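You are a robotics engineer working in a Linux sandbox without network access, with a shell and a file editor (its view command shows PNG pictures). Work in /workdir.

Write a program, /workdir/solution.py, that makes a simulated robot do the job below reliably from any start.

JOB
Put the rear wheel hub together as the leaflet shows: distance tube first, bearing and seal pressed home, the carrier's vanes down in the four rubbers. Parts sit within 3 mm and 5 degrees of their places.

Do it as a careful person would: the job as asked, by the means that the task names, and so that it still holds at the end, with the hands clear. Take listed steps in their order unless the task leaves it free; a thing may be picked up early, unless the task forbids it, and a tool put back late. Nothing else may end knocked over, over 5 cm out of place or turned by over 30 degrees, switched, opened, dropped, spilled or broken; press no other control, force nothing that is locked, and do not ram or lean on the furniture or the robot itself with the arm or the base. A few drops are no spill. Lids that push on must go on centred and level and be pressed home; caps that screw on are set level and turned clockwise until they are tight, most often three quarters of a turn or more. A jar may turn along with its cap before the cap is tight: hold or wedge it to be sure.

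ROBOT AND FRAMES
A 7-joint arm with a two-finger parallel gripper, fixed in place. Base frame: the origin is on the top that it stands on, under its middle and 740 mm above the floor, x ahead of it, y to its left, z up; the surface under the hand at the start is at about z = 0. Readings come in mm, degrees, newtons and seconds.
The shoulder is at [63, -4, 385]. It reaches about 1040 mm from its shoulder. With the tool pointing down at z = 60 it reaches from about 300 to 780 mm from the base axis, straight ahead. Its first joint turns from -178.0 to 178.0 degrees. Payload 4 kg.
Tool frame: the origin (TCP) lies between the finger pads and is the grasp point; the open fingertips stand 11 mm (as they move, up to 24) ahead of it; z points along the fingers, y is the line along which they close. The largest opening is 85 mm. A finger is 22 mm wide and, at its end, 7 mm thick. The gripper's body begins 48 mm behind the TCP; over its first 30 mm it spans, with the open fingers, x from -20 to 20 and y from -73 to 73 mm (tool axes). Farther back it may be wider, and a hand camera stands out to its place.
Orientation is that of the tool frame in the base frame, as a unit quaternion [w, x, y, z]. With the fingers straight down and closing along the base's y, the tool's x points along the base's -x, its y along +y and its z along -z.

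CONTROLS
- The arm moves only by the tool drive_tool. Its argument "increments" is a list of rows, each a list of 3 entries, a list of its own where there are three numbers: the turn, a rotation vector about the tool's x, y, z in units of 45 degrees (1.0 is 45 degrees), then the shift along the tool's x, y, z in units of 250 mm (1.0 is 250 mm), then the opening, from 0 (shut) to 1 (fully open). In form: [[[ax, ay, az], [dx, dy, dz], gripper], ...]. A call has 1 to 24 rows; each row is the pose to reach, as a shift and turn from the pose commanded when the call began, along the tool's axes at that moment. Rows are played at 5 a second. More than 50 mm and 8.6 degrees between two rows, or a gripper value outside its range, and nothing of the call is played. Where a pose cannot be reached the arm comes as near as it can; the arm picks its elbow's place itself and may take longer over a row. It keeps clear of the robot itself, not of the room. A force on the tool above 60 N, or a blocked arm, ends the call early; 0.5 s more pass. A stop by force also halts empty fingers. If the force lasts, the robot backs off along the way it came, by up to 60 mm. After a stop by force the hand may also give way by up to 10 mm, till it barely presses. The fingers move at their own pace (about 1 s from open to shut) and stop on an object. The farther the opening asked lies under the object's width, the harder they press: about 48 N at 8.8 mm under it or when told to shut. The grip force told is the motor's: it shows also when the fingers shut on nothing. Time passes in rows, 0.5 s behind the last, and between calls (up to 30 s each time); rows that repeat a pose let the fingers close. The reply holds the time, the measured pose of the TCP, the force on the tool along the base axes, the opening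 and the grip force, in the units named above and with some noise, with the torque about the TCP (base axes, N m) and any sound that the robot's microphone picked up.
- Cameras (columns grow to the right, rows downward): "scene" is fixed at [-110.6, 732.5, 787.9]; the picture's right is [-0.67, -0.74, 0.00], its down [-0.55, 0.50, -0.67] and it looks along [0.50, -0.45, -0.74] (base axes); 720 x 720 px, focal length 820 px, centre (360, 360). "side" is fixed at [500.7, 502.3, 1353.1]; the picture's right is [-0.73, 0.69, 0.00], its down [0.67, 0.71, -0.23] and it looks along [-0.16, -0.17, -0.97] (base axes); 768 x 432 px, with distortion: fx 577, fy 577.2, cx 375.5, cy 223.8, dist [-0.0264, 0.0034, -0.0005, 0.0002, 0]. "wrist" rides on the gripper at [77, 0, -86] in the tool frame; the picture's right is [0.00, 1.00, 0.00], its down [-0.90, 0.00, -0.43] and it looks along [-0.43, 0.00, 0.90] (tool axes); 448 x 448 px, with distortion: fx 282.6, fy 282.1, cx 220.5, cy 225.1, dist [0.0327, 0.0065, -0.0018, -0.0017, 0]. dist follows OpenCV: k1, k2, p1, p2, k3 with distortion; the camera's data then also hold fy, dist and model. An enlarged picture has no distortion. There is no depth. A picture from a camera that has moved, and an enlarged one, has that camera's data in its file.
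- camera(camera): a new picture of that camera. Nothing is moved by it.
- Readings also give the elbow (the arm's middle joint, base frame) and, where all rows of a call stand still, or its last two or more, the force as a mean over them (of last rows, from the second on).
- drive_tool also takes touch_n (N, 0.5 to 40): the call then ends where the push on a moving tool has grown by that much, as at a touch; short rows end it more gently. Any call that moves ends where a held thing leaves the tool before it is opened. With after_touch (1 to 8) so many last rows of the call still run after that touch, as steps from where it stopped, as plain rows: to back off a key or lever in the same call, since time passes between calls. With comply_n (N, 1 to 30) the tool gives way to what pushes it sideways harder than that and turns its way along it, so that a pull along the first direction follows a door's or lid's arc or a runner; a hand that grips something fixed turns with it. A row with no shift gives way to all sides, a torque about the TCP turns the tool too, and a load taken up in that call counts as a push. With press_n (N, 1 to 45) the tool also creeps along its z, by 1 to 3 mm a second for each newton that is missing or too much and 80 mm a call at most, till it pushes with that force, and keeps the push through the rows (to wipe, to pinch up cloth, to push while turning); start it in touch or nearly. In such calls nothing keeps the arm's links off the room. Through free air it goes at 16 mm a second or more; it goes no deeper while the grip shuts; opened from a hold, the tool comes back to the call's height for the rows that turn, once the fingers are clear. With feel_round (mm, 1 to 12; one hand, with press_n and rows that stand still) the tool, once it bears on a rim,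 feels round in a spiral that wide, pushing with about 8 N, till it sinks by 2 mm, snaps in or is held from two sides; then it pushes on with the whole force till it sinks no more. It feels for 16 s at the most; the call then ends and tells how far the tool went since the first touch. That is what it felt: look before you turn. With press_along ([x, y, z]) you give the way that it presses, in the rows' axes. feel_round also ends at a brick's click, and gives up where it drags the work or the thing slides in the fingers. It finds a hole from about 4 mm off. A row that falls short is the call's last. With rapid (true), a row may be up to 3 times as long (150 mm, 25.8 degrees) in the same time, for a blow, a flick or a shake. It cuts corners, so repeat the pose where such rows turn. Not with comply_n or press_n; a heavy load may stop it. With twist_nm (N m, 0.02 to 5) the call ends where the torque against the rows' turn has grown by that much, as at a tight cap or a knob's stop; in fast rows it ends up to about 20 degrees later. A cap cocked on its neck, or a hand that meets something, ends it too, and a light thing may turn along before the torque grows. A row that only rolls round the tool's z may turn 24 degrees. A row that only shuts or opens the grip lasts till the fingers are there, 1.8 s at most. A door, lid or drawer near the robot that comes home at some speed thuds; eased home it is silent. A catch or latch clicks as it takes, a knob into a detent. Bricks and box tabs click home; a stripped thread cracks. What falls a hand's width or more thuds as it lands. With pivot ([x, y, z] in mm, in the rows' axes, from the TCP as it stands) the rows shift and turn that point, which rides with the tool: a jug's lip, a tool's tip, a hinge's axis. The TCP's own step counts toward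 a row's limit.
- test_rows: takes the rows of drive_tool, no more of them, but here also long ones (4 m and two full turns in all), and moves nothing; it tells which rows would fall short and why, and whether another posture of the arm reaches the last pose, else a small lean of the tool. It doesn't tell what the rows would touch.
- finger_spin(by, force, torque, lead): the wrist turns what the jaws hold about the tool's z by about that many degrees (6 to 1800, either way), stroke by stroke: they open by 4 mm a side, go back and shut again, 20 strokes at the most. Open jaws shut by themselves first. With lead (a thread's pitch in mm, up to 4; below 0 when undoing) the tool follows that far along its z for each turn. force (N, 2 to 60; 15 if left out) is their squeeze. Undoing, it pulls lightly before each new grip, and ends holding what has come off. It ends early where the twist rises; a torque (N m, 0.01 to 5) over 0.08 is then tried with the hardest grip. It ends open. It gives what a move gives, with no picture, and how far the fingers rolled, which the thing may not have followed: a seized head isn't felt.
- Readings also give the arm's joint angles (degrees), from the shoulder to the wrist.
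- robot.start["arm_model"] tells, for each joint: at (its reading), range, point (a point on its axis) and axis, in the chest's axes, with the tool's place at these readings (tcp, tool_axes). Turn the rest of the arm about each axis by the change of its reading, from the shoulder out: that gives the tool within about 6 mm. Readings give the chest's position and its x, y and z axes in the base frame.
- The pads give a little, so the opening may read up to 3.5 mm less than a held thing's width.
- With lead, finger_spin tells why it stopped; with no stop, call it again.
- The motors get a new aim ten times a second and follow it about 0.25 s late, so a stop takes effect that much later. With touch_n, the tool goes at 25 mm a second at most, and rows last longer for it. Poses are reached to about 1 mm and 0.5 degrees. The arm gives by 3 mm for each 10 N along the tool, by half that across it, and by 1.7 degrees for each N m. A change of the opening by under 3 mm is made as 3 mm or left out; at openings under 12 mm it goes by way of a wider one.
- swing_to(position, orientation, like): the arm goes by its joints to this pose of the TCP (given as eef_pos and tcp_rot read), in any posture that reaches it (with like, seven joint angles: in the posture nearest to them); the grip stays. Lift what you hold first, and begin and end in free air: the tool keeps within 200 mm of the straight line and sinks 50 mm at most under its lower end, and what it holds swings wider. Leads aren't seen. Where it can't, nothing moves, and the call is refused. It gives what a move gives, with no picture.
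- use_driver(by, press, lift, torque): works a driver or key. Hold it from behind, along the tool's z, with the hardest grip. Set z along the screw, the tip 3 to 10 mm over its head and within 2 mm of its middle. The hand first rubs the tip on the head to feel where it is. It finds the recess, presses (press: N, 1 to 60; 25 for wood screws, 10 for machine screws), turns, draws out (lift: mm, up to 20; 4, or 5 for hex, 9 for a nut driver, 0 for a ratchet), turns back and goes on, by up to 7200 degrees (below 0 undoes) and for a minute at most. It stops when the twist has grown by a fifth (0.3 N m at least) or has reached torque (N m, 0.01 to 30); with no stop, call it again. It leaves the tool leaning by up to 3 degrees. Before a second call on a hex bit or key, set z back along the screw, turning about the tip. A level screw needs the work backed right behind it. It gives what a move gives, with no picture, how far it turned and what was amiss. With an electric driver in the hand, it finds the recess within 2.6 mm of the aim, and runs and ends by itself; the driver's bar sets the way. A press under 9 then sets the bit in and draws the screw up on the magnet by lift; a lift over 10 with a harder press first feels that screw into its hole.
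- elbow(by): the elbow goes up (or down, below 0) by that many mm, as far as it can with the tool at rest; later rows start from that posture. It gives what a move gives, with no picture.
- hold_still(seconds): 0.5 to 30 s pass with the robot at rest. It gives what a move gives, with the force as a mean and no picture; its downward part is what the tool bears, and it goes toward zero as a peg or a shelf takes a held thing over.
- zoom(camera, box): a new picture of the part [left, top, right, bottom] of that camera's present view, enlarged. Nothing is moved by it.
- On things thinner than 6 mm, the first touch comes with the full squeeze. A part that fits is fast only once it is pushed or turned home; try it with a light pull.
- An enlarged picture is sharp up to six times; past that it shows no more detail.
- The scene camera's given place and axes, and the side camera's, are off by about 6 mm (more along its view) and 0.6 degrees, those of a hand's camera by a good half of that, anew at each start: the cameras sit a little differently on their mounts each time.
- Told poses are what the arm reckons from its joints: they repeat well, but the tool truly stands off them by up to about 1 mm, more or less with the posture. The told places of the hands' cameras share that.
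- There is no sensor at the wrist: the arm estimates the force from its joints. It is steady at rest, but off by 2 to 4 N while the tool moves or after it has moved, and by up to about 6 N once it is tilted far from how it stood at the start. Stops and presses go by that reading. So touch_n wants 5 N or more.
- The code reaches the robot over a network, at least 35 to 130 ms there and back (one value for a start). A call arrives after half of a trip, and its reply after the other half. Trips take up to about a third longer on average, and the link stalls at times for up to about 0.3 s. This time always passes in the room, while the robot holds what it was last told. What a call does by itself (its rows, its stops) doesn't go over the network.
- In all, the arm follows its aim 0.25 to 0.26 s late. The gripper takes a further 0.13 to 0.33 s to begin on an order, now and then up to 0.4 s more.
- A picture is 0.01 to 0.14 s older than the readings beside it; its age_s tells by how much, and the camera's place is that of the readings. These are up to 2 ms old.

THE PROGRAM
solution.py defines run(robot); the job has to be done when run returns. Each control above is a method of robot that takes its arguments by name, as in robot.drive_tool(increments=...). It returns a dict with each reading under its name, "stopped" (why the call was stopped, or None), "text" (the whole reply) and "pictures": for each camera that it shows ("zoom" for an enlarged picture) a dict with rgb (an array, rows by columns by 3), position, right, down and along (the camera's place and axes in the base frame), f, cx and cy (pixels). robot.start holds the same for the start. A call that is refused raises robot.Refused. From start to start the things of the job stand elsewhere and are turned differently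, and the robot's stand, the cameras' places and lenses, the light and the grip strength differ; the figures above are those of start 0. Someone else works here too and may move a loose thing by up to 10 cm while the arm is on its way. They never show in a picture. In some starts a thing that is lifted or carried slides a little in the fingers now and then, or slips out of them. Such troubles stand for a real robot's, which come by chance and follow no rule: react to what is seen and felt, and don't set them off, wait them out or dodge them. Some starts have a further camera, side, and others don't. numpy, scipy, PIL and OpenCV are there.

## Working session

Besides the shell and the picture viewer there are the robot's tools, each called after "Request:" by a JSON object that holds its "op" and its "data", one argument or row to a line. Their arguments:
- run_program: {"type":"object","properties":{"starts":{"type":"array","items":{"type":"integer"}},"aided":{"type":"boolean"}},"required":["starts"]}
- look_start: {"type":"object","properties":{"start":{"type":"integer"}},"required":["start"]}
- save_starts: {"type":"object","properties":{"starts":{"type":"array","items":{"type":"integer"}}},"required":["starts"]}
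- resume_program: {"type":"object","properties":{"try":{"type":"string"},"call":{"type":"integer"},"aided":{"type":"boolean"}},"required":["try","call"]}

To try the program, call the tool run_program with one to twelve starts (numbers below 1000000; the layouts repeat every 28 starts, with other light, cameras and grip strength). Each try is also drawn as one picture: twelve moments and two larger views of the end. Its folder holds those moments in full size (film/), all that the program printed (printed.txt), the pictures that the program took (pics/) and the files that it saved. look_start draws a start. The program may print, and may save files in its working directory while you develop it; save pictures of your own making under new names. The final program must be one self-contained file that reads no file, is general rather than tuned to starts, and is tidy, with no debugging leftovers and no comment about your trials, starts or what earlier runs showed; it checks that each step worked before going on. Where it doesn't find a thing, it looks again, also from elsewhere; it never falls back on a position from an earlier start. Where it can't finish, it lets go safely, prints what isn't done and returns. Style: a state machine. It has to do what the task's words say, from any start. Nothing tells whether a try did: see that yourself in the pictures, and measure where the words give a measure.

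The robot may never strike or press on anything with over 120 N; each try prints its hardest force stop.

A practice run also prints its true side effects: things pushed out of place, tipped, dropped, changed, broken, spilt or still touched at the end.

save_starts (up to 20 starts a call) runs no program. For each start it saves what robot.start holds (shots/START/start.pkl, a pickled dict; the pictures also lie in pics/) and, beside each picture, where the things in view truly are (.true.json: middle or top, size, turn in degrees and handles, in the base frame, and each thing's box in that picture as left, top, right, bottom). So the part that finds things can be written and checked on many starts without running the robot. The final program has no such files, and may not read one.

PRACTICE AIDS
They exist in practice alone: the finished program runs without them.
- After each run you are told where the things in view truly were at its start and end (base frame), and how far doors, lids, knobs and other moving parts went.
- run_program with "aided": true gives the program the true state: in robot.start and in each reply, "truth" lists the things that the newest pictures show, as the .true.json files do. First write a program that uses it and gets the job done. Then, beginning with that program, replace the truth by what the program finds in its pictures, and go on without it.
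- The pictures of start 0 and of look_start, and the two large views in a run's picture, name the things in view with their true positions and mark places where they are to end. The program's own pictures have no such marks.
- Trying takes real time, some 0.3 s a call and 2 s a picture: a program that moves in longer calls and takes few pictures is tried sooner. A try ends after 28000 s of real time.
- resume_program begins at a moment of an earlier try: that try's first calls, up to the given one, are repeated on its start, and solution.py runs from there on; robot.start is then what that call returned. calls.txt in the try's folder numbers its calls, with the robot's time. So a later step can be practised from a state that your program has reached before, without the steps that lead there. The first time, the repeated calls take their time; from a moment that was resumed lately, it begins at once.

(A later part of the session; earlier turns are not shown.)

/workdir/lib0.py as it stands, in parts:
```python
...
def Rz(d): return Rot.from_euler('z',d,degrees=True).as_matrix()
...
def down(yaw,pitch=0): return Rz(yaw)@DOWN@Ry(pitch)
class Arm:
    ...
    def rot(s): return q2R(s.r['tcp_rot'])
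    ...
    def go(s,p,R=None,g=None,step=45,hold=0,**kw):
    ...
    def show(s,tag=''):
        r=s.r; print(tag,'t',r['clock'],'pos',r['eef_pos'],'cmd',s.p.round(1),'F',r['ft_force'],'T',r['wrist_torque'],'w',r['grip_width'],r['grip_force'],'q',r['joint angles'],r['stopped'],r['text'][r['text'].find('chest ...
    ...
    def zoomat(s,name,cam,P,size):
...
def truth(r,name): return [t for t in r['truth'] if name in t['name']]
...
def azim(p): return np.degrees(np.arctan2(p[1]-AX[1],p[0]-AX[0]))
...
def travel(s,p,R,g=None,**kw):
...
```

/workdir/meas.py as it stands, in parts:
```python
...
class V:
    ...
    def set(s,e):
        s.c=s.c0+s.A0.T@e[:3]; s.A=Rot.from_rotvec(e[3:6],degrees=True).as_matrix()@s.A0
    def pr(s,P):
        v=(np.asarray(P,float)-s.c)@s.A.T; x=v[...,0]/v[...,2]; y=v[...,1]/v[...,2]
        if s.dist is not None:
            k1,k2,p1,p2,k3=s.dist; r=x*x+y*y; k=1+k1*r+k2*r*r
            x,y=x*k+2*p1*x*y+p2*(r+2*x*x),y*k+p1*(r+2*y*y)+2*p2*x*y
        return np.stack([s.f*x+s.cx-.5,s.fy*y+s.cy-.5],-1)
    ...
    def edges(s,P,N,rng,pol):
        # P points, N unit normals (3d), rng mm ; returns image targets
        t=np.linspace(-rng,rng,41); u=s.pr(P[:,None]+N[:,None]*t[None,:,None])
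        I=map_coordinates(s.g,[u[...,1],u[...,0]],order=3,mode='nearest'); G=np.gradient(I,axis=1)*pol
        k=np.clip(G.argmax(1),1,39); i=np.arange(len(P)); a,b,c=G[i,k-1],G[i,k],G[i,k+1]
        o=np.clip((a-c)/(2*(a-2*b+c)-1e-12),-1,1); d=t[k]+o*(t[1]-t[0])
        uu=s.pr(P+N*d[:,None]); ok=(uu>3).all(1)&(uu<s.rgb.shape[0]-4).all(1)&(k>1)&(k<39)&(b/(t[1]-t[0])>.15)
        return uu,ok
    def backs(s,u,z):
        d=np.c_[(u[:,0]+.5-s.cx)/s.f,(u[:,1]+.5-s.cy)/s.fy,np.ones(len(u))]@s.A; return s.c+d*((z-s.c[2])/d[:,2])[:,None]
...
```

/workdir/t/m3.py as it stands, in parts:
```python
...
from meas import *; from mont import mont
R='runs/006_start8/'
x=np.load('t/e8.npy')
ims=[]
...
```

View /workdir/t/a.png

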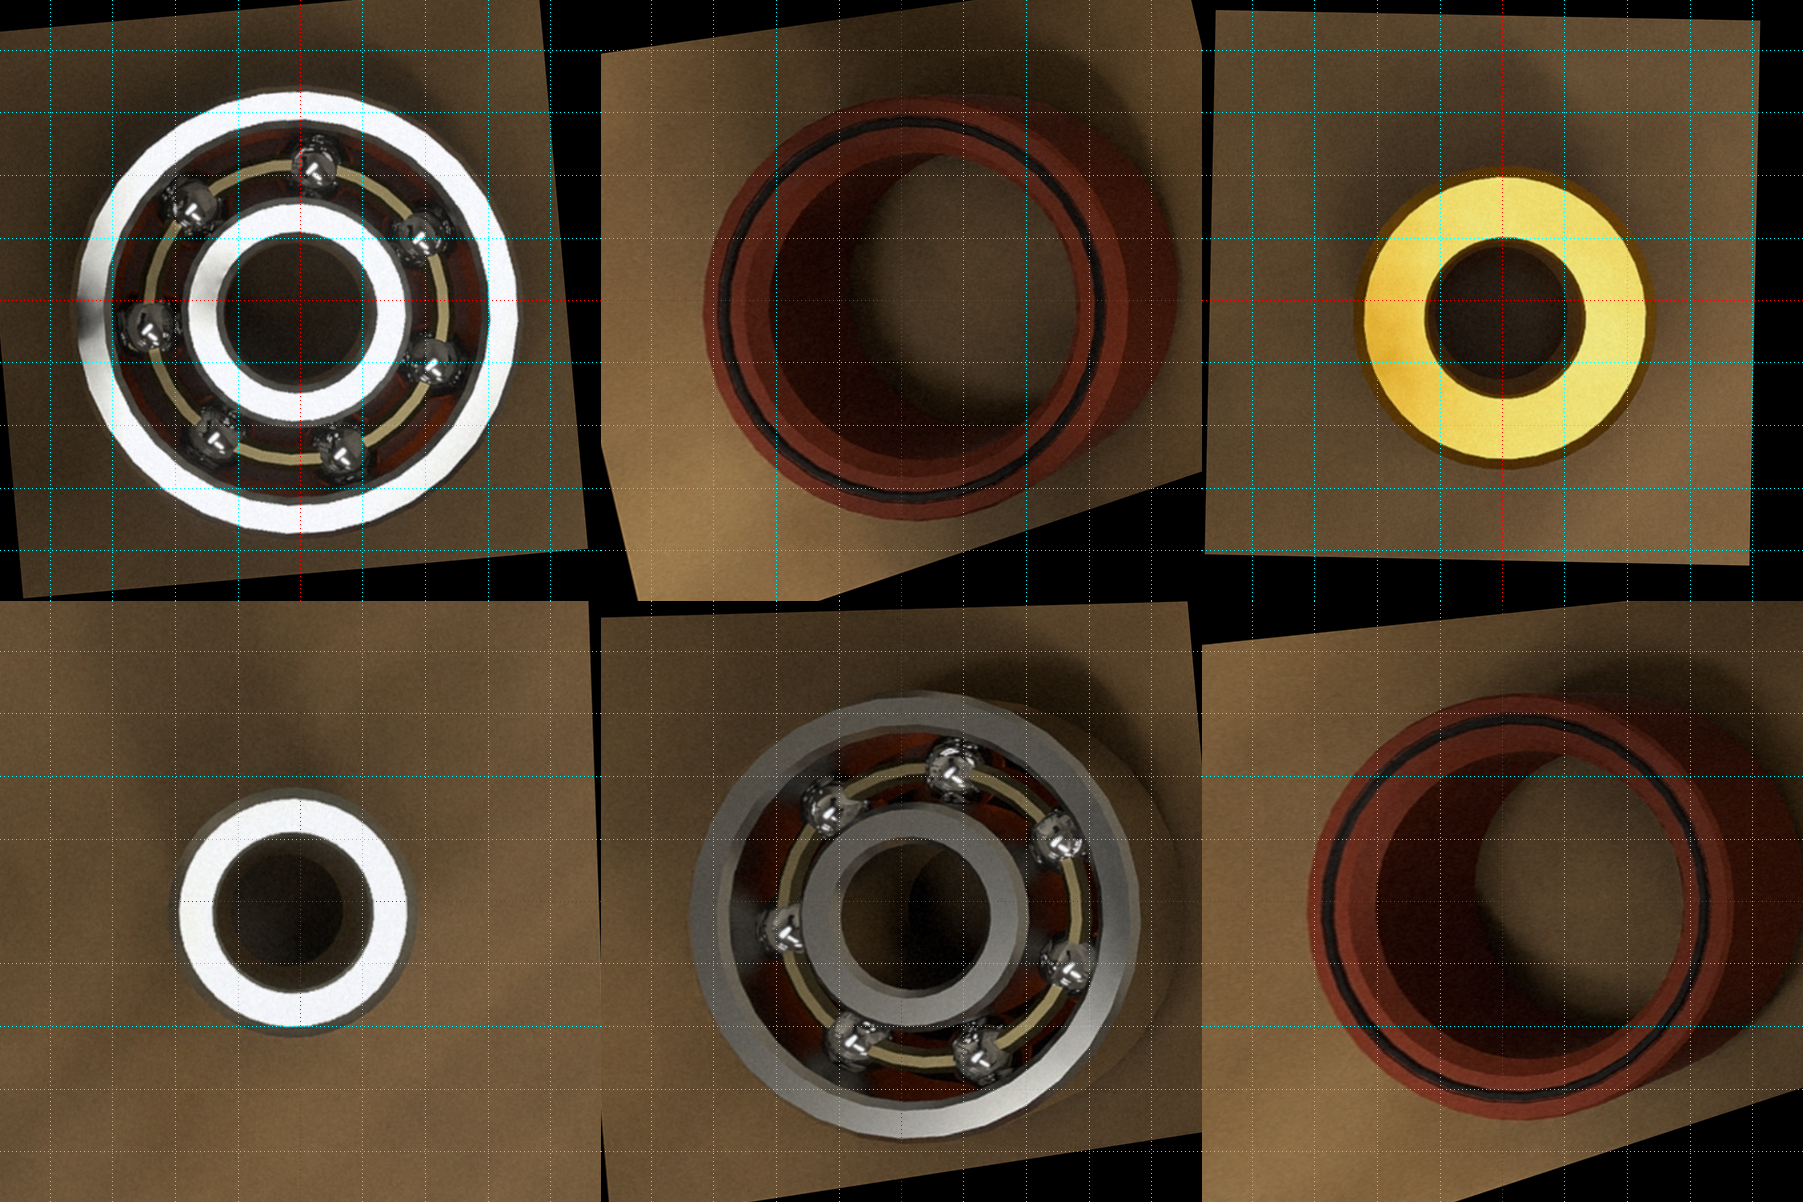

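```bash
cd /workdir; cat >> lib0.py <<'E'
def reach(p,R):
    w=np.array(p)-309.5*R[:,2]; return np.linalg.norm(w-[60,0,384.8])
def settle(s,p,R=None,n=3,verbose=False,**kw):
    for i in range(n):
        e=np.array(p)-s.pos; w=Rot.from_matrix(R@s.rot.T).as_rotvec(degrees=True) if R is not None else np.zeros(3)
        if verbose: print('   settle',e.round(2),w.round(2))
        if np.abs(e).max()<.15 and np.abs(w).max()<.15: break
        s.go(s.p+e,Rot.from_rotvec(w,degrees=True).as_matrix()@s.R,hold=1,**kw)
Arm.settle=settle
E
cat > e3.py <<'E'
def run(robot):
    a=Arm(robot)
    H=np.array(truth(robot.start,'hub')[0]['centre']); H[2]=78; az=azim(H)
    a.go(a.p+[0,0,40])
    k=0
    for sp,z,dx,dy in [(0,290,0,0),(0,170,0,0),(0,170,0,70),(0,170,0,-70),(0,170,60,0),(0,110,0,0),(90,110,0,0),(-90,110,0,0),(-150,110,0,0),(-90,200,60,0),(90,200,60,0),(150,170,0,0)]:
        R=down(az+180+sp); p=np.r_[H[:2],z]-R@[dx,dy,0]
        a.travel(p,R); a.show(k); a.settle(p,R,4,True)
        a.zoomat(f'hub{k}','wrist',H,170); a.zoomat(f'hubc{k}','wrist',H,75); k+=1
    a.zoomat('fing','wrist',a.pos,130)
    a.travel(a.p+[0,0,60],down(az+180))
    for g in (60,37,20,0):
        a.go(a.p,g=g); a.show(); a.zoomat(f'fing{g}','wrist',a.pos,g+45)
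    r=a.go(a.p+Rz(az)@[400,0,0]); print(r['text']); a.show()
    r=a.go(a.p); print(r['text']); a.show()
    print(robot.test_rows(increments=[[[0,0,0],[.4,0,0],1],[[0,0,0],[-.4,0,0],1]]))
E
cat lib0.py e3.py > solution.py
```

```text
(no output)
```

Request:
{"op": "run_program", "data": {
  "starts": [8,2,5,11],
  "aided": true
}}

```text
start 8: the program ran to its end; ended at 96 s after 100 calls; force stops 0; side effects: none; picture: runs/007_start8/film.png
truly, at the start (base frame, mm): rear wheel hub middle [509.0, 175.0, 39.0], turned 45.0 degrees; long distance tube middle [486.0, 21.0, 28.0], turned -31.0 degrees; sprocket carrier middle [626.0, 379.0, 27.0], turned -69.0 degrees; gold axle collar middle [585.0, -4.0, 13.0], turned 84.0 degrees; black damper rubber middle [363.0, 135.0, 14.0], turned -124.0 degrees; black damper rubber middle [325.0, -112.0, 14.0], turned -7.0 degrees; black damper rubber middle [401.0, -3.0, 14.0], turned -142.0 degrees; black damper rubber middle [313.0, 60.0, 14.0], turned -33.0 degrees; wheel bearing middle [608.0, 56.0, 6.0], turned 32.0 degrees; brown dust seal middle [677.0, 146.0, 5.0], turned 172.0 degrees; leaflet middle [306.0, 390.0, 133.0], turned 21.0 degrees
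truly, at the end (base frame, mm): rear wheel hub middle [509.0, 175.0, 39.0], turned 45.0 degrees; long distance tube middle [486.0, 21.0, 28.0], turned -31.0 degrees; sprocket carrier middle [626.0, 379.0, 27.0], turned -69.0 degrees; gold axle collar middle [585.0, -4.0, 13.0], turned 84.0 degrees; black damper rubber middle [363.0, 135.0, 14.0], turned -124.0 degrees; black damper rubber middle [325.0, -112.0, 14.0], turned -7.0 degrees; black damper rubber middle [401.0, -3.0, 14.0], turned -142.0 degrees; black damper rubber middle [313.0, 60.0, 14.0], turned -33.0 degrees; wheel bearing middle [608.0, 56.0, 6.0], turned 32.0 degrees; brown dust seal middle [677.0, 146.0, 5.0], turned 172.0 degrees
7, -0.09, 0.08] w 0.0 35.8 q [21.4, 76.7, 10.5, 2.3, -10.4, 100.7, 0.4] None 
clock: 95.8
eef_pos: [730.8, 261.7, 229.8]
tcp_rot: [-0.001, 0.983, 0.186, 0.003]
ft_force: [-0.5, 0.6, 3.2]
mean force: [-0.52, 0.84, 3.16]
wrist_torque: [-0.05, -0.09, 0.07]
grip_width: 0.0
grip_force: 35.1
joint angles: [21.4, 76.7, 10.5, 2.3, -10.4, 100.7, 0.4]
elbow: [444.1, 144.0, 480.0]
joints allow a turn about the tool's z of: [170.0, -170.0]
chest position: [-0.0, 0.0, 384.7]
chest axes: [[1.0, 0.0, 0.0], [0.0, 1.0, 0.0], [0.0, 0.0, 1.0]]
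 t 95.8 pos [730.8, 261.7, 229.8] cmd [880.7 320.4 229.9] F [-0.5, 0.6, 3.2] T [-0.05, -0.09, 0.07] w 0.0 35.1 q [21.4, 76.7, 10.5, 2.3, -10.4, 100.7, 0.4] None 
{'stopped': None, 'text': 'would fall short: row 1, 2 (row 1: joint 4 at its end (1 is at the shoulder); short by 99.0 mm and 0.0 degrees; another posture of the arm reaches the last pose)', 'would fall short': 'row 1, 2 (row 1: joint 4 at its end (1 is at the shoulder); short by 99.0 mm and 0.0 degrees; another posture of the arm reaches the last pose)', 'truth': [{'name': 'rear wheel hub', 'centre': [509.0, 175.0, 39.0], 'size': [146.0, 146.0, 78.0], 'yaw': 45.0, 'tilt': 0, 'foot_top_z': [0.0, 78.0]}, {'name': 'long distance tube', 'centre': [486.0, 21.0, 28.0], 'size': [20.0, 20.0, 55.0], 'yaw': -31.0, 'tilt': 0, 'foot_top_z': [0.0, 55.0]}, {'name': 'sprocket carrier', 'centre': [626.0, 379.0, 27.0], 'size': [145.0, 145.0, 54.0], 'yaw': -69.0, 'tilt': 0, 'foot_top_z': [0.0, 54.0]}, {'name': 'gold axle collar', 'centre': [585.0, -4.0, 13.0], 'size': [25.0, 25.0, 25.0], 'yaw': 84.0, 'tilt': 0, 'foot_top_z': [0.0, 25.0]}, {'name': 'black damper rubber', 'centre': [363.0, 135.0, 14.0], 'size': [31.0, 74.0, 28.0], 'yaw': -124.0, 'tilt': 0, 'foot_top_z': [0.0, 28.0]}, {'name': 'black damper rubber', 'centre': [325.0, -112.0, 14.0], 'size': [31.0, 74.0, 28.0], 'yaw': -7.0, 'tilt': 0, 'foot_top_z': [0.0, 28.0]}, {'name': 'black damper rubber', 'centre': [401.0, -3.0, 14.0], 'size': [31.0, 74.0, 28.0], 'yaw': -142.0, 'tilt': 0, 'foot_top_z': [0.0, 28.0]}, {'name': 'black damper rubber', 'centre': [313.0, 60.0, 14.0], 'size': [31.0, 74.0, 28.0], 'yaw': -33.0, 'tilt': 0, 'foot_top_z': [0.0, 28.0]}, {'name': 'wheel bearing', 'centre': [608.0, 56.0, 6.0], 'size': [37.0, 37.0, 12.0], 'yaw': 32.0, 'tilt': 0, 'foot_top_z': [0.0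, 12.0]}, {'name': 'brown dust seal', 'centre': [677.0, 146.0, 5.0], 'size': [35.0, 35.0, 9.0], 'yaw': 172.0, 'tilt': 0, 'foot_top_z': [0.0, 9.0]}], 'pictures': {}}

start 2: the program ran to its end; ended at 97 s after 100 calls; force stops 0; side effects: none; picture: runs/007_start2/film.png
truly, at the start (base frame, mm): rear wheel hub middle [443.0, 166.0, 39.0], turned 165.0 degrees; long distance tube middle [728.0, 206.0, 28.0], turned 126.0 degrees; sprocket carrier middle [627.0, 332.0, 27.0], turned -170.0 degrees; gold axle collar middle [529.0, -44.0, 13.0], turned 54.0 degrees; black damper rubber middle [383.0, -52.0, 14.0], turned -2.0 degrees; black damper rubber middle [296.0, -172.0, 14.0], turned -144.0 degrees; black damper rubber middle [467.0, -86.0, 14.0], turned -42.0 degrees; black damper rubber middle [291.0, 61.0, 14.0], turned 135.0 degrees; wheel bearing middle [618.0, 84.0, 6.0], turned 108.0 degrees; brown dust seal middle [802.0, 257.0, 5.0], turned 47.0 degrees; leaflet middle [242.0, 348.0, 133.0], turned 53.0 degrees
truly, at the end (base frame, mm): rear wheel hub middle [443.0, 166.0, 39.0], turned 165.0 degrees; long distance tube middle [728.0, 206.0, 28.0], turned 126.0 degrees; sprocket carrier middle [627.0, 332.0, 27.0], turned -170.0 degrees; gold axle collar middle [529.0, -44.0, 13.0], turned 54.0 degrees; black damper rubber middle [383.0, -52.0, 14.0], turned -2.0 degrees; black damper rubber middle [296.0, -172.0, 14.0], turned -144.0 degrees; black damper rubber middle [467.0, -86.0, 14.0], turned -42.0 degrees; black damper rubber middle [291.0, 61.0, 14.0], turned 135.0 degrees; wheel bearing middle [618.0, 84.0, 6.0], turned 108.0 degrees; brown dust seal middle [802.0, 257.0, 5.0], turned 47.0 degrees
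 -0.24, -0.07] w 0.0 31.8 q [23.3, 76.9, -3.8, 2.3, 3.7, 100.5, 0.0] None 
clock: 97.0
eef_pos: [720.1, 286.6, 230.3]
tcp_rot: [-0.001, 0.979, 0.204, 0.002]
ft_force: [-1.4, -1.2, 0.2]
mean force: [-1.42, -1.19, 0.28]
wrist_torque: [0.18, -0.25, -0.08]
grip_width: 0.0
grip_force: 31.3
joint angles: [23.2, 76.8, -3.9, 2.5, 3.8, 100.4, 0.0]
elbow: [438.1, 156.9, 481.1]
joints allow a turn about the tool's z of: [170.0, -170.0]
chest position: [-0.2, 0.1, 384.9]
chest axes: [[1.0, 0.0, 0.0], [0.0, 1.0, 0.0], [0.0, 0.0, 1.0]]
 t 97.0 pos [720.1, 286.6, 230.3] cmd [810.5 324.9 230.2] F [-1.4, -1.2, 0.2] T [0.18, -0.25, -0.08] w 0.0 31.3 q [23.2, 76.8, -3.9, 2.5, 3.8, 100.4, 0.0] None 
{'stopped': None, 'text': 'would fall short: row 1, 2 (row 1: joint 4 at its end (1 is at the shoulder); short by 99.0 mm and 0.0 degrees; another posture of the arm reaches the last pose)', 'would fall short': 'row 1, 2 (row 1: joint 4 at its end (1 is at the shoulder); short by 99.0 mm and 0.0 degrees; another posture of the arm reaches the last pose)', 'truth': [{'name': 'rear wheel hub', 'centre': [443.0, 166.0, 39.0], 'size': [146.0, 146.0, 78.0], 'yaw': 165.0, 'tilt': 0, 'foot_top_z': [0.0, 78.0]}, {'name': 'long distance tube', 'centre': [728.0, 206.0, 28.0], 'size': [20.0, 20.0, 55.0], 'yaw': 126.0, 'tilt': 0, 'foot_top_z': [0.0, 55.0]}, {'name': 'sprocket carrier', 'centre': [627.0, 332.0, 27.0], 'size': [145.0, 145.0, 54.0], 'yaw': -170.0, 'tilt': 0, 'foot_top_z': [0.0, 54.0]}, {'name': 'gold axle collar', 'centre': [529.0, -44.0, 13.0], 'size': [25.0, 25.0, 25.0], 'yaw': 54.0, 'tilt': 0, 'foot_top_z': [0.0, 25.0]}, {'name': 'black damper rubber', 'centre': [383.0, -52.0, 14.0], 'size': [31.0, 74.0, 28.0], 'yaw': -2.0, 'tilt': 0, 'foot_top_z': [0.0, 28.0]}, {'name': 'black damper rubber',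 'centre': [296.0, -172.0, 14.0], 'size': [31.0, 74.0, 28.0], 'yaw': -144.0, 'tilt': 0, 'foot_top_z': [0.0, 28.0]}, {'name': 'black damper rubber', 'centre': [467.0, -86.0, 14.0], 'size': [31.0, 74.0, 28.0], 'yaw': -42.0, 'tilt': 0, 'foot_top_z': [0.0, 28.0]}, {'name': 'black damper rubber', 'centre': [291.0, 61.0, 14.0], 'size': [31.0, 74.0, 28.0], 'yaw': 135.0, 'tilt': 0, 'foot_top_z': [0.0, 28.0]}, {'name': 'wheel bearing', 'centre': [618.0, 84.0, 6.0], 'size': [37.0, 37.0, 12.0], 'yaw': 108.0, 'tilt': 0, 'foot_top_z': [0.0, 12.0]}, {'name': 'brown dust seal', 'centre': [802.0, 257.0, 5.0], 'size': [35.0, 35.0, 9.0], 'yaw': 47.0, 'tilt': 0, 'foot_top_z': [0.0, 9.0]}], 'pictures': {}}

start 5: the program ran to its end; ended at 98 s after 100 calls; force stops 0; side effects: none; picture: runs/007_start5/film.png
truly, at the start (base frame, mm): rear wheel hub middle [416.0, -252.0, 39.0], turned 10.0 degrees; long distance tube middle [507.0, -418.0, 28.0], turned -135.0 degrees; sprocket carrier middle [628.0, -259.0, 27.0], turned 70.0 degrees; gold axle collar middle [335.0, -386.0, 13.0], turned -41.0 degrees; black damper rubber middle [240.0, -214.0, 14.0], turned 67.0 degrees; black damper rubber middle [179.0, -391.0, 14.0], turned 86.0 degrees; black damper rubber middle [505.0, -106.0, 14.0], turned 98.0 degrees; black damper rubber middle [372.0, -92.0, 14.0], turned 165.0 degrees; wheel bearing middle [577.0, -398.0, 6.0], turned 40.0 degrees; brown dust seal middle [795.0, -399.0, 5.0], turned -123.0 degrees
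truly, at the end (base frame, mm): rear wheel hub middle [416.0, -252.0, 39.0], turned 10.0 degrees; long distance tube middle [507.0, -418.0, 28.0], turned -135.0 degrees; sprocket carrier middle [628.0, -259.0, 27.0], turned 70.0 degrees; gold axle collar middle [335.0, -386.0, 13.0], turned -41.0 degrees; black damper rubber middle [240.0, -214.0, 14.0], turned 67.0 degrees; black damper rubber middle [179.0, -391.0, 14.0], turned 86.0 degrees; black damper rubber middle [505.0, -106.0, 14.0], turned 98.0 degrees; black damper rubber middle [372.0, -92.0, 14.0], turned 165.0 degrees; wheel bearing middle [577.0, -398.0, 6.0], turned 40.0 degrees; brown dust seal middle [795.0, -399.0, 5.0], turned -123.0 degrees
1.6 q [-35.5, 77.4, -10.2, 1.7, 10.1, 100.8, -0.2] None 
clock: 97.8
eef_pos: [647.9, -415.4, 230.2]
tcp_rot: [0.0, 0.953, -0.304, 0.003]
ft_force: [-0.7, -0.4, 0.9]
mean force: [-0.69, -0.38, 0.9]
wrist_torque: [-0.08, -0.21, 0.02]
grip_width: 0.0
grip_force: 31.8
joint angles: [-35.5, 77.3, -10.2, 1.7, 10.1, 100.7, -0.2]
elbow: [390.7, -243.3, 478.1]
joints allow a turn about the tool's z of: [170.0, -170.0]
chest position: [0.1, -0.2, 384.8]
chest axes: [[1.0, 0.0, 0.0], [0.0, 1.0, 0.0], [0.0, 0.0, 1.0]]
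 t 97.8 pos [647.9, -415.4, 230.2] cmd [ 742.5 -482.6  229.8] F [-0.7, -0.4, 0.9] T [-0.08, -0.21, 0.02] w 0.0 31.8 q [-35.5, 77.3, -10.2, 1.7, 10.1, 100.7, -0.2] None 
{'stopped': None, 'text': 'would fall short: row 1, 2 (row 1: joint 4 at its end (1 is at the shoulder); short by 99.0 mm and 0.0 degrees; another posture of the arm reaches the last pose)', 'would fall short': 'row 1, 2 (row 1: joint 4 at its end (1 is at the shoulder); short by 99.0 mm and 0.0 degrees; another posture of the arm reaches the last pose)', 'truth': [{'name': 'rear wheel hub', 'centre': [416.0, -252.0, 39.0], 'size': [146.0, 146.0, 78.0], 'yaw': 10.0, 'tilt': 0, 'foot_top_z': [0.0, 78.0]}, {'name': 'long distance tube', 'centre': [507.0, -418.0, 28.0], 'size': [20.0, 20.0, 55.0], 'yaw': -135.0, 'tilt': 0, 'foot_top_z': [0.0, 55.0]}, {'name': 'sprocket carrier', 'centre': [628.0, -259.0, 27.0], 'size': [145.0, 145.0, 54.0], 'yaw': 70.0, 'tilt': 0, 'foot_top_z': [0.0, 54.0]}, {'name': 'gold axle collar', 'centre': [335.0, -386.0, 13.0], 'size': [25.0, 25.0, 25.0], 'yaw': -41.0, 'tilt': 0, 'foot_top_z': [0.0, 25.0]}, {'name': 'black damper rubber', 'centre': [240.0, -214.0, 14.0], 'size': [31.0, 74.0, 28.0], 'yaw': 67.0, 'tilt': 0, 'foot_top_z': [0.0, 28.0]}, {'name': 'black damper rubber', 'centre': [179.0, -391.0, 14.0], 'size': [31.0, 74.0, 28.0], 'yaw': 86.0, 'tilt': 0, 'foot_top_z': [0.0, 28.0]}, {'name': 'black damper rubber', 'centre': [505.0, -106.0, 14.0], 'size': [31.0, 74.0, 28.0], 'yaw': 98.0, 'tilt': 0, 'foot_top_z': [0.0, 28.0]}, {'name': 'black damper rubber', 'centre': [372.0, -92.0, 14.0], 'size': [31.0, 74.0, 28.0], 'yaw': 165.0, 'tilt': 0, 'foot_top_z': [0.0, 28.0]}, {'name': 'wheel bearing', 'centre': [577.0, -398.0, 6.0], 'size': [37.0, 37.0, 12.0], 'yaw': 40.0, 'tilt': 0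, 'foot_top_z': [0.0, 12.0]}, {'name': 'brown dust seal', 'centre': [795.0, -399.0, 5.0], 'size': [35.0, 35.0, 9.0], 'yaw': -123.0, 'tilt': 0, 'foot_top_z': [0.0, 9.0]}], 'pictures': {}}

start 11: the program ran to its end; ended at 100 s after 101 calls; force stops 0; side effects: none; picture: runs/007_start11/film.png
truly, at the start (base frame, mm): rear wheel hub middle [418.0, 180.0, 39.0], turned 146.0 degrees; long distance tube middle [726.0, 233.0, 28.0], turned -128.0 degrees; sprocket carrier middle [590.0, 299.0, 27.0], turned 104.0 degrees; gold axle collar middle [559.0, -48.0, 13.0], turned -82.0 degrees; black damper rubber middle [507.0, 33.0, 14.0], turned -58.0 degrees; black damper rubber middle [331.0, -144.0, 14.0], turned 121.0 degrees; black damper rubber middle [370.0, 9.0, 14.0], turned -110.0 degrees; black damper rubber middle [225.0, 15.0, 14.0], turned -45.0 degrees; wheel bearing middle [593.0, 101.0, 6.0], turned 151.0 degrees; brown dust seal middle [778.0, 315.0, 5.0], turned 66.0 degrees
truly, at the end (base frame, mm): rear wheel hub middle [418.0, 180.0, 39.0], turned 146.0 degrees; long distance tube middle [726.0, 233.0, 28.0], turned -128.0 degrees; sprocket carrier middle [590.0, 299.0, 27.0], turned 104.0 degrees; gold axle collar middle [559.0, -48.0, 13.0], turned -82.0 degrees; black damper rubber middle [507.0, 33.0, 14.0], turned -58.0 degrees; black damper rubber middle [331.0, -144.0, 14.0], turned 121.0 degrees; black damper rubber middle [370.0, 9.0, 14.0], turned -110.0 degrees; black damper rubber middle [225.0, 15.0, 14.0], turned -45.0 degrees; wheel bearing middle [593.0, 101.0, 6.0], turned 151.0 degrees; brown dust seal middle [778.0, 315.0, 5.0], turned 66.0 degrees
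0.25, 0.15] w 0.0 27.4 q [26.5, 77.6, -10.3, 1.1, 10.3, 101.2, -0.2] None 
clock: 99.5
eef_pos: [703.2, 322.3, 229.8]
tcp_rot: [0.0, 0.973, 0.229, 0.001]
ft_force: [-1.5, -3.8, 3.0]
mean force: [-1.47, -3.85, 2.98]
wrist_torque: [0.41, -0.26, 0.15]
grip_width: 0.0
grip_force: 27.0
joint angles: [26.5, 77.6, -10.3, 1.1, 10.3, 101.2, -0.2]
elbow: [429.9, 178.1, 476.9]
joints allow a turn about the tool's z of: [170.0, -170.0]
chest position: [0.2, 0.1, 384.8]
chest axes: [[1.0, 0.0, 0.0], [0.0, 1.0, 0.0], [0.0, 0.0, 1.0]]
 t 99.5 pos [703.2, 322.3, 229.8] cmd [775.8 359.7 230.6] F [-1.5, -3.8, 3.0] T [0.41, -0.26, 0.15] w 0.0 27.0 q [26.5, 77.6, -10.3, 1.1, 10.3, 101.2, -0.2] None 
{'stopped': None, 'text': 'would fall short: row 1, 2 (row 1: joint 4 at its end (1 is at the shoulder); short by 99.0 mm and 0.0 degrees; another posture of the arm reaches the last pose)', 'would fall short': 'row 1, 2 (row 1: joint 4 at its end (1 is at the shoulder); short by 99.0 mm and 0.0 degrees; another posture of the arm reaches the last pose)', 'truth': [{'name': 'rear wheel hub', 'centre': [418.0, 180.0, 39.0], 'size': [146.0, 146.0, 78.0], 'yaw': 146.0, 'tilt': 0, 'foot_top_z': [0.0, 78.0]}, {'name': 'long distance tube', 'centre': [726.0, 233.0, 28.0], 'size': [20.0, 20.0, 55.0], 'yaw': -128.0, 'tilt': 0, 'foot_top_z': [0.0, 55.0]}, {'name': 'sprocket carrier', 'centre': [590.0, 299.0, 27.0], 'size': [145.0, 145.0, 54.0], 'yaw': 104.0, 'tilt': 0, 'foot_top_z': [0.0, 54.0]}, {'name': 'gold axle collar', 'centre': [559.0, -48.0, 13.0], 'size': [25.0, 25.0, 25.0], 'yaw': -82.0, 'tilt': 0, 'foot_top_z': [0.0, 25.0]}, {'name': 'black damper rubber', 'centre': [507.0, 33.0, 14.0], 'size': [31.0, 74.0, 28.0], 'yaw': -58.0, 'tilt': 0, 'foot_top_z': [0.0, 28.0]}, {'name': 'black damper rubber',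 'centre': [331.0, -144.0, 14.0], 'size': [31.0, 74.0, 28.0], 'yaw': 121.0, 'tilt': 0, 'foot_top_z': [0.0, 28.0]}, {'name': 'black damper rubber', 'centre': [370.0, 9.0, 14.0], 'size': [31.0, 74.0, 28.0], 'yaw': -110.0, 'tilt': 0, 'foot_top_z': [0.0, 28.0]}, {'name': 'black damper rubber', 'centre': [225.0, 15.0, 14.0], 'size': [31.0, 74.0, 28.0], 'yaw': -45.0, 'tilt': 0, 'foot_top_z': [0.0, 28.0]}, {'name': 'wheel bearing', 'centre': [593.0, 101.0, 6.0], 'size': [37.0, 37.0, 12.0], 'yaw': 151.0, 'tilt': 0, 'foot_top_z': [0.0, 12.0]}, {'name': 'brown dust seal', 'centre': [778.0, 315.0, 5.0], 'size': [35.0, 35.0, 9.0], 'yaw': 66.0, 'tilt': 0, 'foot_top_z': [0.0, 9.0]}], 'pictures': {}}
```

```bash
cd /workdir; ls runs; R=$(ls -d runs/* | tail -1); echo $R; cut -c1-620 $R/printed.txt
```

```text
002_start0
003_start0
004_start0
005_start0
006_start8
007_start11
007_start2
007_start5
007_start8
runs/007_start8
0 t 5.9 pos [508.8, 175.1, 289.7] cmd [509. 175. 290.] F [1.5, 2.7, 1.4] T [-0.19, 0.02, 0.1] w 85.1 0.0 q [23.3, 29.4, 3.3, 89.6, -1.8, 61.1, 1.5] None 
   settle [ 0.2 -0.1  0.3] [0.11 0.02 0.2 ]
   settle [-0.1  0.2 -0.2] [0.   0.   0.09]
   settle [-0.1  0.2 -0.2] [ 0.    0.   -0.38]
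   settle [-0.1  0.2 -0.1] [0.   0.   0.09]
1 t 11.2 pos [509.1, 175.3, 170.5] cmd [509. 175. 170.] F [-1.1, 0.2, 1.0] T [-0.15, -0.15, 0.12] w 85.1 0.0 q [23.6, 39.4, 3.8, 97.6, -3.5, 43.1, 3.1] None 
   settle [-0.1 -0.3 -0.5] [0.   0.   0.09]
   settle [ 0.2 -0.2  0.9] [0.   0.   0.09]
   settle [-0.7  0.1  0. ] [0.   0.   0.09]
   settle [0.6 0.7 0. ] [ 0.    0.   -0.38]
2 t 16.2 pos [483.5, 240.3, 170.4] cmd [483.6 240.2 170. ] F [-1.1, 2.1, 1.0] T [-0.31, -0.31, 0.06] w 85.1 0.1 q [32.3, 39.9, 4.2, 96.5, -3.7, 43.7, -5.1] None 
   settle [ 0.08 -0.08 -0.4 ] [0.23 0.04 0.09]
   settle [-0.22  0.32  0.8 ] [0.   0.   0.09]
   settle [0.08 0.42 0.  ] [0.   0.   0.09]
   settle [0.18 0.42 0.1 ] [0.   0.   0.09]
3 t 21.7 pos [534.3, 109.5, 170.1] cmd [534.4 109.8 170. ] F [0.1, -0.1, 1.8] T [-0.05, 0.09, -0.03] w 85.1 0.1 q [14.5, 39.9, 2.7, 96.6, -2.7, 43.6, 10.9] None 
   settle [ 0.12  0.28 -0.1 ] [-0.11 -0.02 -0.02]
   settle [ 0.02 -0.02 -0.2 ] [ 0.    0.   -0.02]
   settle [ 0.02 -0.02 -0.2 ] [ 0.    0.   -0.02]
   settle [ 0.02 -0.02 -0.2 ] [ 0.    0.   -0.02]
4 t 27.1 pos [452.6, 153.1, 170.7] cmd [453.1 153.2 170. ] F [-0.7, 1.3, 0.4] T [-0.13, -0.05, 0.02] w 85.1 0.0 q [23.3, 33.9, 3.0, 109.9, -2.7, 36.1, 2.6] None 
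   settle [ 0.5   0.11 -0.7 ] [ 0.09  0.13 -0.02]
   settle [-0.2  -0.49  0.7 ] [ 0.    0.   -0.02]
   settle [-0.4   0.91 -0.2 ] [ 0.    0.   -0.02]
   settle [-0.   -0.79 -0.2 ] [ 0.11  0.02 -0.02]
5 t 32.2 pos [509.3, 174.8, 110.2] cmd [509. 175. 110.] F [-0.5, 0.0, 0.4] T [0.21, -0.07, 0.06] w 85.1 0.2 q [22.8, 46.0, 2.6, 99.0, -3.2, 35.3, 2.9] None 
   settle [-0.3  0.2 -0.2] [ 0.04 -0.23 -0.02]
   settle [ 0.1 -0.3 -0.2] [ 0.    0.   -0.02]
   settle [ 0.1 -0.3 -0.2] [ 0.    0.   -0.02]
   settle [ 0.2 -0.1  0.8] [ 0.    0.   -0.02]
6 t 39.1 pos [508.9, 175.0, 109.6] cmd [509. 175. 110.] F [-0.9, 1.8, 2.2] T [-0.13, -0.04, 0.12] w 85.1 0.1 q [8.5, 48.1, -19.9, 98.9, 24.9, 37.1, 68.9] None 
   settle [0.1 0.  0.4] [-0.12  0.22 -0.06]
   settle [ 0.2 -0.3 -0.4] [ 0.12 -0.22 -0.06]
   settle [-0.7  0.4 -0.6] [ 0.12 -0.22 -0.06]
   settle [ 0.2 -0.2  0.5] [-0.09  0.48 -0.06]
7 t 48.8 pos [509.1, 174.6, 109.7] cmd [509. 175. 110.] F [0.4, 0.9, 1.6] T [0.01, 0.06, 0.01] w 85.1 0.1 q [37.3, 48.0, 25.6, 99.8, -30.6, 39.5, -63.6] None 
   settle [-0.1  0.4  0.3] [-0.06 -0.09  0.01]
   settle [-0.2  0.5  0. ] [-0.06 -0.09 -0.21]
   settle [ 0.2 -0.9  0.1] [0.19 0.28 0.26]
   settle [-0.5  0.6  0.2] [-0.06 -0.09 -0.21]
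8 t 55.0 pos [509.0, 174.4, 110.2] cmd [509. 175. 110.] F [0.7, 1.4, 2.2] T [-0.03, 0.02, -0.03] w 85.1 0.1 q [46.5, 51.8, 41.2, 100.6, -46.3, 45.8, -110.7] None 
   settle [ 0.   0.6 -0.2] [-0.1   0.21 -0.15]
   settle [-0.2 -0.6  0.2] [ 0.31 -0.11  0.37]
   settle [-0.3  0.1  0. ] [-0.15  0.05 -0.15]
   settle [-0.2  0.1  0.2] [-0.15  0.05 -0.15]
9 t 61.3 pos [487.9, 231.2, 201.0] cmd [487.2 230.9 200. ] F [1.4, -0.9, 2.7] T [0.1, 0.06, 0.05] w 85.1 0.0 q [48.4, 39.6, 32.1, 96.1, -25.6, 51.8, -74.7] None 
   settle [-0.69 -0.3  -1.  ] [-0.09  0.06 -0.21]
   settle [0.01 0.7  0.5 ] [-0.16 -0.03 -0.06]
   settle [0.81 0.   0.3 ] [-0.16 -0.03 -0.06]
   settle [-0.69 -0.4   0.4 ] [ 0.38 -0.26  0.52]
10 t 71.0 pos [531.2, 119.0, 199.9] cmd [530.8 119.1 200. ] F [-1.4, 2.5, 1.3] T [-0.29, -0.23, 0.18] w 85.1 0.1 q [3.7, 38.3, -16.2, 95.0, 13.3, 48.5, 85.9] None 
   settle [-0.41  0.1   0.1 ] [-0.03  0.16  0.1 ]
   settle [-0.31  0.1   0.2 ] [-0.03  0.16 -0.31]
   settle [-0.11 -0.   -0.6 ] [ 0.44 -0.16  0.2 ]
   settle [0.59 0.3  0.1 ] [-0.42 -0.41  0.26]
11 t 77.2 pos [509.7, 175.0, 170.1] cmd [509. 175. 170.] F [-0.8, 0.9, 2.2] T [-0.1, -0.23, 0.1] w 85.1 0.1 q [1.8, 44.2, -31.1, 96.4, 29.1, 47.8, 125.7] None 
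   settle [-0.7  0.  -0.1] [ 0.11 -0.12 -0.22]
   settle [ 0.7 -0.5  0.4] [ 0.11 -0.12 -0.1 ]
   settle [-0.1  0.9 -0.4] [-0.33  0.14  0.47]
   settle [-0.9 -0.3  0. ] [ 0.11 -0.12 -0.1 ]
 t 87.3 pos [509.0, 174.7, 230.3] cmd [508.  175.1 229.9] F [1.4, 0.9, 1.0] T [-0.08, 0.2, 0.01] w 60.5 0.0 q [25.8, 33.8, 7.4, 94.7, -5.4, 51.8, 5.2] None 
 t 88.8 pos [508.9, 174.7, 230.2] cmd [508.  175.1 229.9] F [1.4, 0.8, 0.8] T [-0.07, 0.21, 0.02] w 37.2 0.0 q [25.8, 33.8, 7.4, 94.7, -5.4, 51.8, 5.2] None 
 t 90.3 pos [508.9, 174.7, 230.2] cmd [508.  175.1 229.9] F [1.5, 1.1, 0.8] T [-0.1, 0.22, 0.01] w 20.5 0.0 q [25.8, 33.8, 7.4, 94.7, -5.4, 51.8, 5.2] None 
 t 91.9 pos [508.9, 174.7, 230.2] cmd [508.  175.1 229.9] F [1.5, 1.0, 0.7] T [-0.09, 0.22, 0.01] w 0.0 35.2 q [25.8, 33.8, 7.4, 94.7, -5.4, 51.7, 5.2] None 
clock: 95.0
eef_pos: [730.9, 261.7, 229.7]
tcp_rot: [-0.001, 0.983, 0.186, 0.003]
ft_force: [-0.5, 0.7, 3.0]
wrist_torque: [-0.07, -0.09, 0.08]
grip_width: 0.0
grip_force: 35.8
joint angles: [21.4, 76.7, 10.5, 2.3, -10.4, 100.7, 0.4]
elbow: [444.1, 144.0, 480.0]
out of reach, approached as far as the arm can: row 6 (row 6: joint 4 at its end (1 is at the shoulder); short by 28.0 mm and 0.0 degrees)
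joints allow a turn about the tool's z of: [170.0, -170.0]
chest position: [-0.0, 0.0, 384.7]
chest axes: [[1.0, 0.0, 0.0], [0.0, 1.0, 0.0], [0.0, 0.0, 1.0]]
 t 95.0 pos [730.9, 261.7, 229.7] cmd [880.7 320.4 229.9] F [-0.5, 0.7, 3.0] T [-0.07, -0.09, 0.08] w 0.0 35.8 q [21.4, 76.7, 10.5, 2.3, -10.4, 100.7, 0.4] None 
clock: 95.8
eef_pos: [730.8, 261.7, 229.8]
tcp_rot: [-0.001, 0.983, 0.186, 0.003]
ft_force: [-0.5, 0.6, 3.2]
mean force: [-0.52, 0.84, 3.16]
wrist_torque: [-0.05, -0.09, 0.07]
grip_width: 0.0
grip_force: 35.1
joint angles: [21.4, 76.7, 10.5, 2.3, -10.4, 100.7, 0.4]
elbow: [444.1, 144.0, 480.0]
joints allow a turn about the tool's z of: [170.0, -170.0]
chest position: [-0.0, 0.0, 384.7]
chest axes: [[1.0, 0.0, 0.0], [0.0, 1.0, 0.0], [0.0, 0.0, 1.0]]
 t 95.8 pos [730.8, 261.7, 229.8] cmd [880.7 320.4 229.9] F [-0.5, 0.6, 3.2] T [-0.05, -0.09, 0.07] w 0.0 35.1 q [21.4, 76.7, 10.5, 2.3, -10.4, 100.7, 0.4] None 
{'stopped': None, 'text': 'would fall short: row 1, 2 (row 1: joint 4 at its end (1 is at the shoulder); short by 99.0 mm and 0.0 degrees; another posture of the arm reaches the last pose)', 'would fall short': 'row 1, 2 (row 1: joint 4 at its end (1 is at the shoulder); short by 99.0 mm and 0.0 degrees; another posture of the arm reaches the last pose)', 'truth': [{'name': 'rear wheel hub', 'centre': [509.0, 175.0, 39.0], 'size': [146.0, 146.0, 78.0], 'yaw': 45.0, 'tilt': 0, 'foot_top_z': [0.0, 78.0]}, {'name': 'long distance tube', 'centre': [486.0, 21.0, 28.0], 'size': [20.0, 20.0, 55.0], 'yaw': -31.0, 'tilt':
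```

```bash
cd /workdir; cat > t/m4.py <<'E'
import sys; sys.path.insert(0,'.')
from meas import *; from mont import mont
T={8:(509,175,45),2:(443,166,165),5:(416,-252,10),11:(418,180,146)}
out={}
for s,(hx,hy,yaw) in T.items():
    R=f'runs/007_start{s}/'
    views=[V(R+f'hub{k}') for k in range(12)]+[V(R+f'hubc{k}') for k in range(12)]
    th=np.radians(np.arange(0,360,3)+1); U=np.c_[np.cos(th),np.sin(th),0*th]
    off=np.abs((np.degrees(th)-yaw)%90-45)>8
    cen=[]
    for v in views[:12]:
        g=np.array([(dx,dy,dz) for dx in np.arange(-7,7.1,.5) for dy in np.arange(-7,7.1,.5) for dz in (-6,-3,0,3,6)])+[hx,hy,78]; sc=0
        for r,p in((29.6,-1),(20,1),(58.5,1)):
            a=v.pr(g[:,None]+U[::2]*(r+.4)); b=v.pr(g[:,None]+U[::2]*(r-.4))
            sc=sc+p*np.clip(map_coordinates(v.g,[a[...,1],a[...,0]],order=1)-map_coordinates(v.g,[b[...,1],b[...,0]],order=1),-.1,.1).sum(1)
        cen.append(g[sc.argmax()])
    cen=cen*2
    C=[(29.6,78,-1),(20,78,1),(58.5,78,1),(12,66,1)]
    x=np.r_[np.zeros(6),hx,hy,[c[0] for c in C],78,78,66]
    def geo(x): return [(x[8],x[12]),(x[9],x[12]),(x[10],x[13]),(x[11],x[14])]
    for it in range(4):
        obs=[]
        for v,c in zip(views,cen):
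            if it: v.set(x[:6]); c=[x[6],x[7],78]
            for j,((r,z),(_,_,p)) in enumerate(zip(geo(x),C)):
                if it==0 and j==3: continue
                u,ok=v.edges(np.array([c[0],c[1],z+c[2]-78])+U[off]*r,U[off],.9 if it<2 else .6,p); obs.append((v,j,u[ok]))
        def res(x,sep=False):
            o=[]
            for v in views: v.set(x[:6])
            for v,j,u in obs:
                r,z=geo(x)[j]; P=v.backs(u,z); o.append(np.hypot(P[:,0]-x[6],P[:,1]-x[7])-r)
            return o if sep else np.r_[np.concatenate(o),x[5]*.3,(x[14]-66)*.01,(x[11]-11.8)*.01]
        x=least_squares(res,x,loss='soft_l1',f_scale=.1).x
    np.set_printoptions(suppress=True,linewidth=200); print(s,x.round(2),np.median(abs(res(x))).round(3))
    out[s]=x; L=[]
    for v in views[:12]:
        def r2(c):
            oo=[]
            for w,j,u in obs:
                if w is v or w.name==v.name.replace('hub','hubc'):
                    r,z=geo(x)[j]; P=w.backs(u,z+c[2]); oo.append(np.hypot(P[:,0]-x[6]-c[0],P[:,1]-x[7]-c[1])-r)
            return np.concatenate(oo)
        q=least_squares(r2,np.zeros(3),loss='soft_l1',f_scale=.1); L.append(np.r_[q.x,np.median(abs(q.fun))])
    print(np.array(L).T.round(2))
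pickle.dump(out,open('t/cal7.pkl','wb'))
E
python3 t/m4.py
```

```text
8 [ -1.5   -4.63  22.39  -0.32   0.12  -0.16 509.08 173.24  29.    19.71  57.41  11.65  61.07  61.15  79.16] 0.08
[[ 0.02  0.01  0.01  0.04 -0.01  0.04 -0.04 -0.06  0.01 -0.05 -0.07  0.16]
 [ 0.04  0.15 -0.09 -0.06 -0.    0.02  0.17  0.   -0.08  0.02 -0.1  -0.04]
 [-0.22 -0.04  0.12  0.04 -0.18  0.13  0.01  0.16 -0.07 -0.02 -0.05  0.09]
 [ 0.03  0.04  0.04  0.04  0.03  0.04  0.04  0.04  0.05  0.05  0.03  0.04]]
2 [  0.4   -2.75  13.39  -0.14  -0.15  -0.09 440.53 165.51  28.91  19.67  57.29  11.75  69.75  69.82  62.37] 0.122
[[-0.05  0.1  -0.04  0.04 -0.03  0.04 -0.03  0.1   0.27  0.16 -0.13 -0.28]
 [ 0.1  -0.14 -0.06 -0.04 -0.03 -0.16 -0.19  0.14  0.13  0.12  0.16  0.27]
 [ 0.34  0.06  0.26 -0.08  0.2  -0.1  -0.31 -0.2  -0.03  0.28  0.03 -0.24]
 [ 0.03  0.04  0.04  0.05  0.05  0.07  0.04  0.05  0.09  0.04  0.05  0.06]]
5 [   0.19   -1.18    8.55   -0.19   -0.17    0.16  414.6  -251.5    28.96   19.68   57.33   11.67   70.96   71.07   60.54] 0.096
[[ 0.04 -0.13  0.    0.    0.06 -0.11 -0.16  0.09  0.14  0.06  0.03 -0.02]
 [ 0.09 -0.02 -0.09 -0.07 -0.02 -0.1   0.02  0.   -0.19  0.09 -0.    0.15]
 [ 0.06 -0.    0.02  0.04  0.18 -0.14 -0.11 -0.05  0.05  0.23  0.08 -0.35]
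 [ 0.04  0.06  0.04  0.05  0.07  0.05  0.05  0.05  0.07  0.05  0.05  0.05]]
11 [ -0.23  -1.67  14.07  -0.48  -0.04   0.14 418.29 179.04  28.93  19.67  57.18  11.75  62.12  60.09  54.83] 0.085
[[-0.01 -0.11  0.02 -0.03 -0.01 -0.01 -0.25 -0.03  0.05  0.05 -0.01  0.14]
 [ 0.09 -0.04 -0.13 -0.    0.01 -0.   -0.26 -0.12  0.05 -0.06  0.07  0.1 ]
 [ 0.42 -0.05 -0.23 -0.22  0.08 -0.25  0.01  0.15  0.    0.52  0.43 -0.2 ]
 [ 0.06  0.06  0.06  0.07  0.05  0.07  0.06  0.06  0.08  0.05  0.05  0.06]]
```

```bash
cd /workdir; cat > t/m5.py <<'E'
import sys; sys.path.insert(0,'.')
from meas import *; from mont import mont
np.set_printoptions(suppress=True,linewidth=200)
R='runs/006_start8/'
views=[V(R+f'hub{k}') for k in range(9)]+[V(R+f'hubc{k}') for k in range(9)]+[V(f'runs/007_start8/hub{c}{k}') for k in range(12) for c in ('','c')]
th=np.radians(np.arange(0,360,3)+1); U=np.c_[np.cos(th),np.sin(th),0*th]
off=np.abs((np.degrees(th)+45)%90-45)>8
x=np.r_[np.load('t/e8.npy')[:8],76.7]
C=[(28.95,-1),(19.68,1),(57.3,1)]
for it in range(3):
    obs=[]
    for v in views:
        v.set(x[:6])
        for r,p in C:
            u,ok=v.edges(x[6:9]+U[off]*r,U[off],.8,p); obs.append((v,r,u[ok]))
    def res(x):
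        for v in views: v.set(x[:6])
        return np.r_[np.concatenate([np.hypot(*(v.backs(u,x[8])-x[6:9])[:,:2].T)-r for v,r,u in obs]),x[5]*.3]
    x=least_squares(res,x,loss='soft_l1',f_scale=.1).x; print(x.round(2),np.median(abs(res(x))))
np.save('t/e8b.npy',x); res(x)
# (r,z) sweep: edge strength of coaxial circles over views
def sweep(views,c,rs,zs,Us):
    S=np.zeros((len(zs),len(rs)))
    for v in views:
        for i,z in enumerate(zs):
            P=np.array([c[0],c[1],z])+Us[None]*rs[:,None,None]; u=v.pr(P)
            I=map_coordinates(v.g,[u[...,1],u[...,0]],order=1,mode='nearest')
            S[i]+=np.clip(np.abs(np.gradient(I,axis=0)),0,.08).mean(1)
    return S/len(views)
def peaks(S,rs,zs,n=25):
    from scipy.ndimage import maximum_filter
    m=(S==maximum_filter(S,(9,5))); L=sorted([(S[i,j],rs[j],zs[i]) for i,j in zip(*np.nonzero(m))])[::-1][:n]
    for s,r,z in sorted(L,key=lambda t:t[1]): print('  r %.1f z %.1f s %.3f'%(r,z,s))
rs=np.arange(4,76,.1); zs=np.arange(0,82,.5)
S=sweep(views[:18],x[6:8],rs,zs,U[off][::2]); peaks(S,rs,zs-(x[8]-78),30)
im=np.clip(S/S.max()*400,0,255).astype(np.uint8)[::-1]; Image.fromarray(im).resize((1440,1640//2)).save('t/a.png')
E
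python3 t/m5.py
```

```text
[ -1.56   2.12   8.64  -0.33   0.09  -0.17 509.02 173.25  76.6 ] 0.09309053991204763
[ -1.57   2.12   8.58  -0.33   0.09  -0.13 509.03 173.24  76.61] 0.09481596335753828
[ -1.57   2.12   8.58  -0.33   0.09  -0.13 509.03 173.24  76.61] 0.09453219257210499
  r 4.1 z 82.4 s 0.027
  r 4.6 z 81.4 s 0.027
  r 5.1 z 80.4 s 0.027
  r 5.3 z 52.9 s 0.034
  r 5.4 z 46.4 s 0.027
  r 5.5 z 37.9 s 0.031
  r 5.7 z 33.4 s 0.029
  r 5.8 z 27.4 s 0.032
  r 6.1 z 10.4 s 0.030
  r 6.2 z 7.9 s 0.030
  r 6.3 z 5.4 s 0.030
  r 9.1 z 62.4 s 0.031
  r 9.5 z 71.9 s 0.028
  r 9.6 z 63.9 s 0.030
  r 10.9 z 68.9 s 0.068
  r 11.1 z 14.4 s 0.025
  r 11.4 z 82.9 s 0.029
  r 11.6 z 56.9 s 0.030
  r 11.9 z 69.9 s 0.059
  r 12.5 z 57.9 s 0.033
  r 12.5 z 55.4 s 0.032
  r 18.1 z 80.9 s 0.026
  r 18.7 z 76.9 s 0.041
  r 18.8 z 69.9 s 0.034
  r 19.7 z 77.9 s 0.054
  r 20.6 z 66.4 s 0.025
  r 29.0 z 77.9 s 0.056
  r 30.0 z 76.9 s 0.043
  r 30.9 z 66.4 s 0.026
  r 31.3 z 63.4 s 0.027
```

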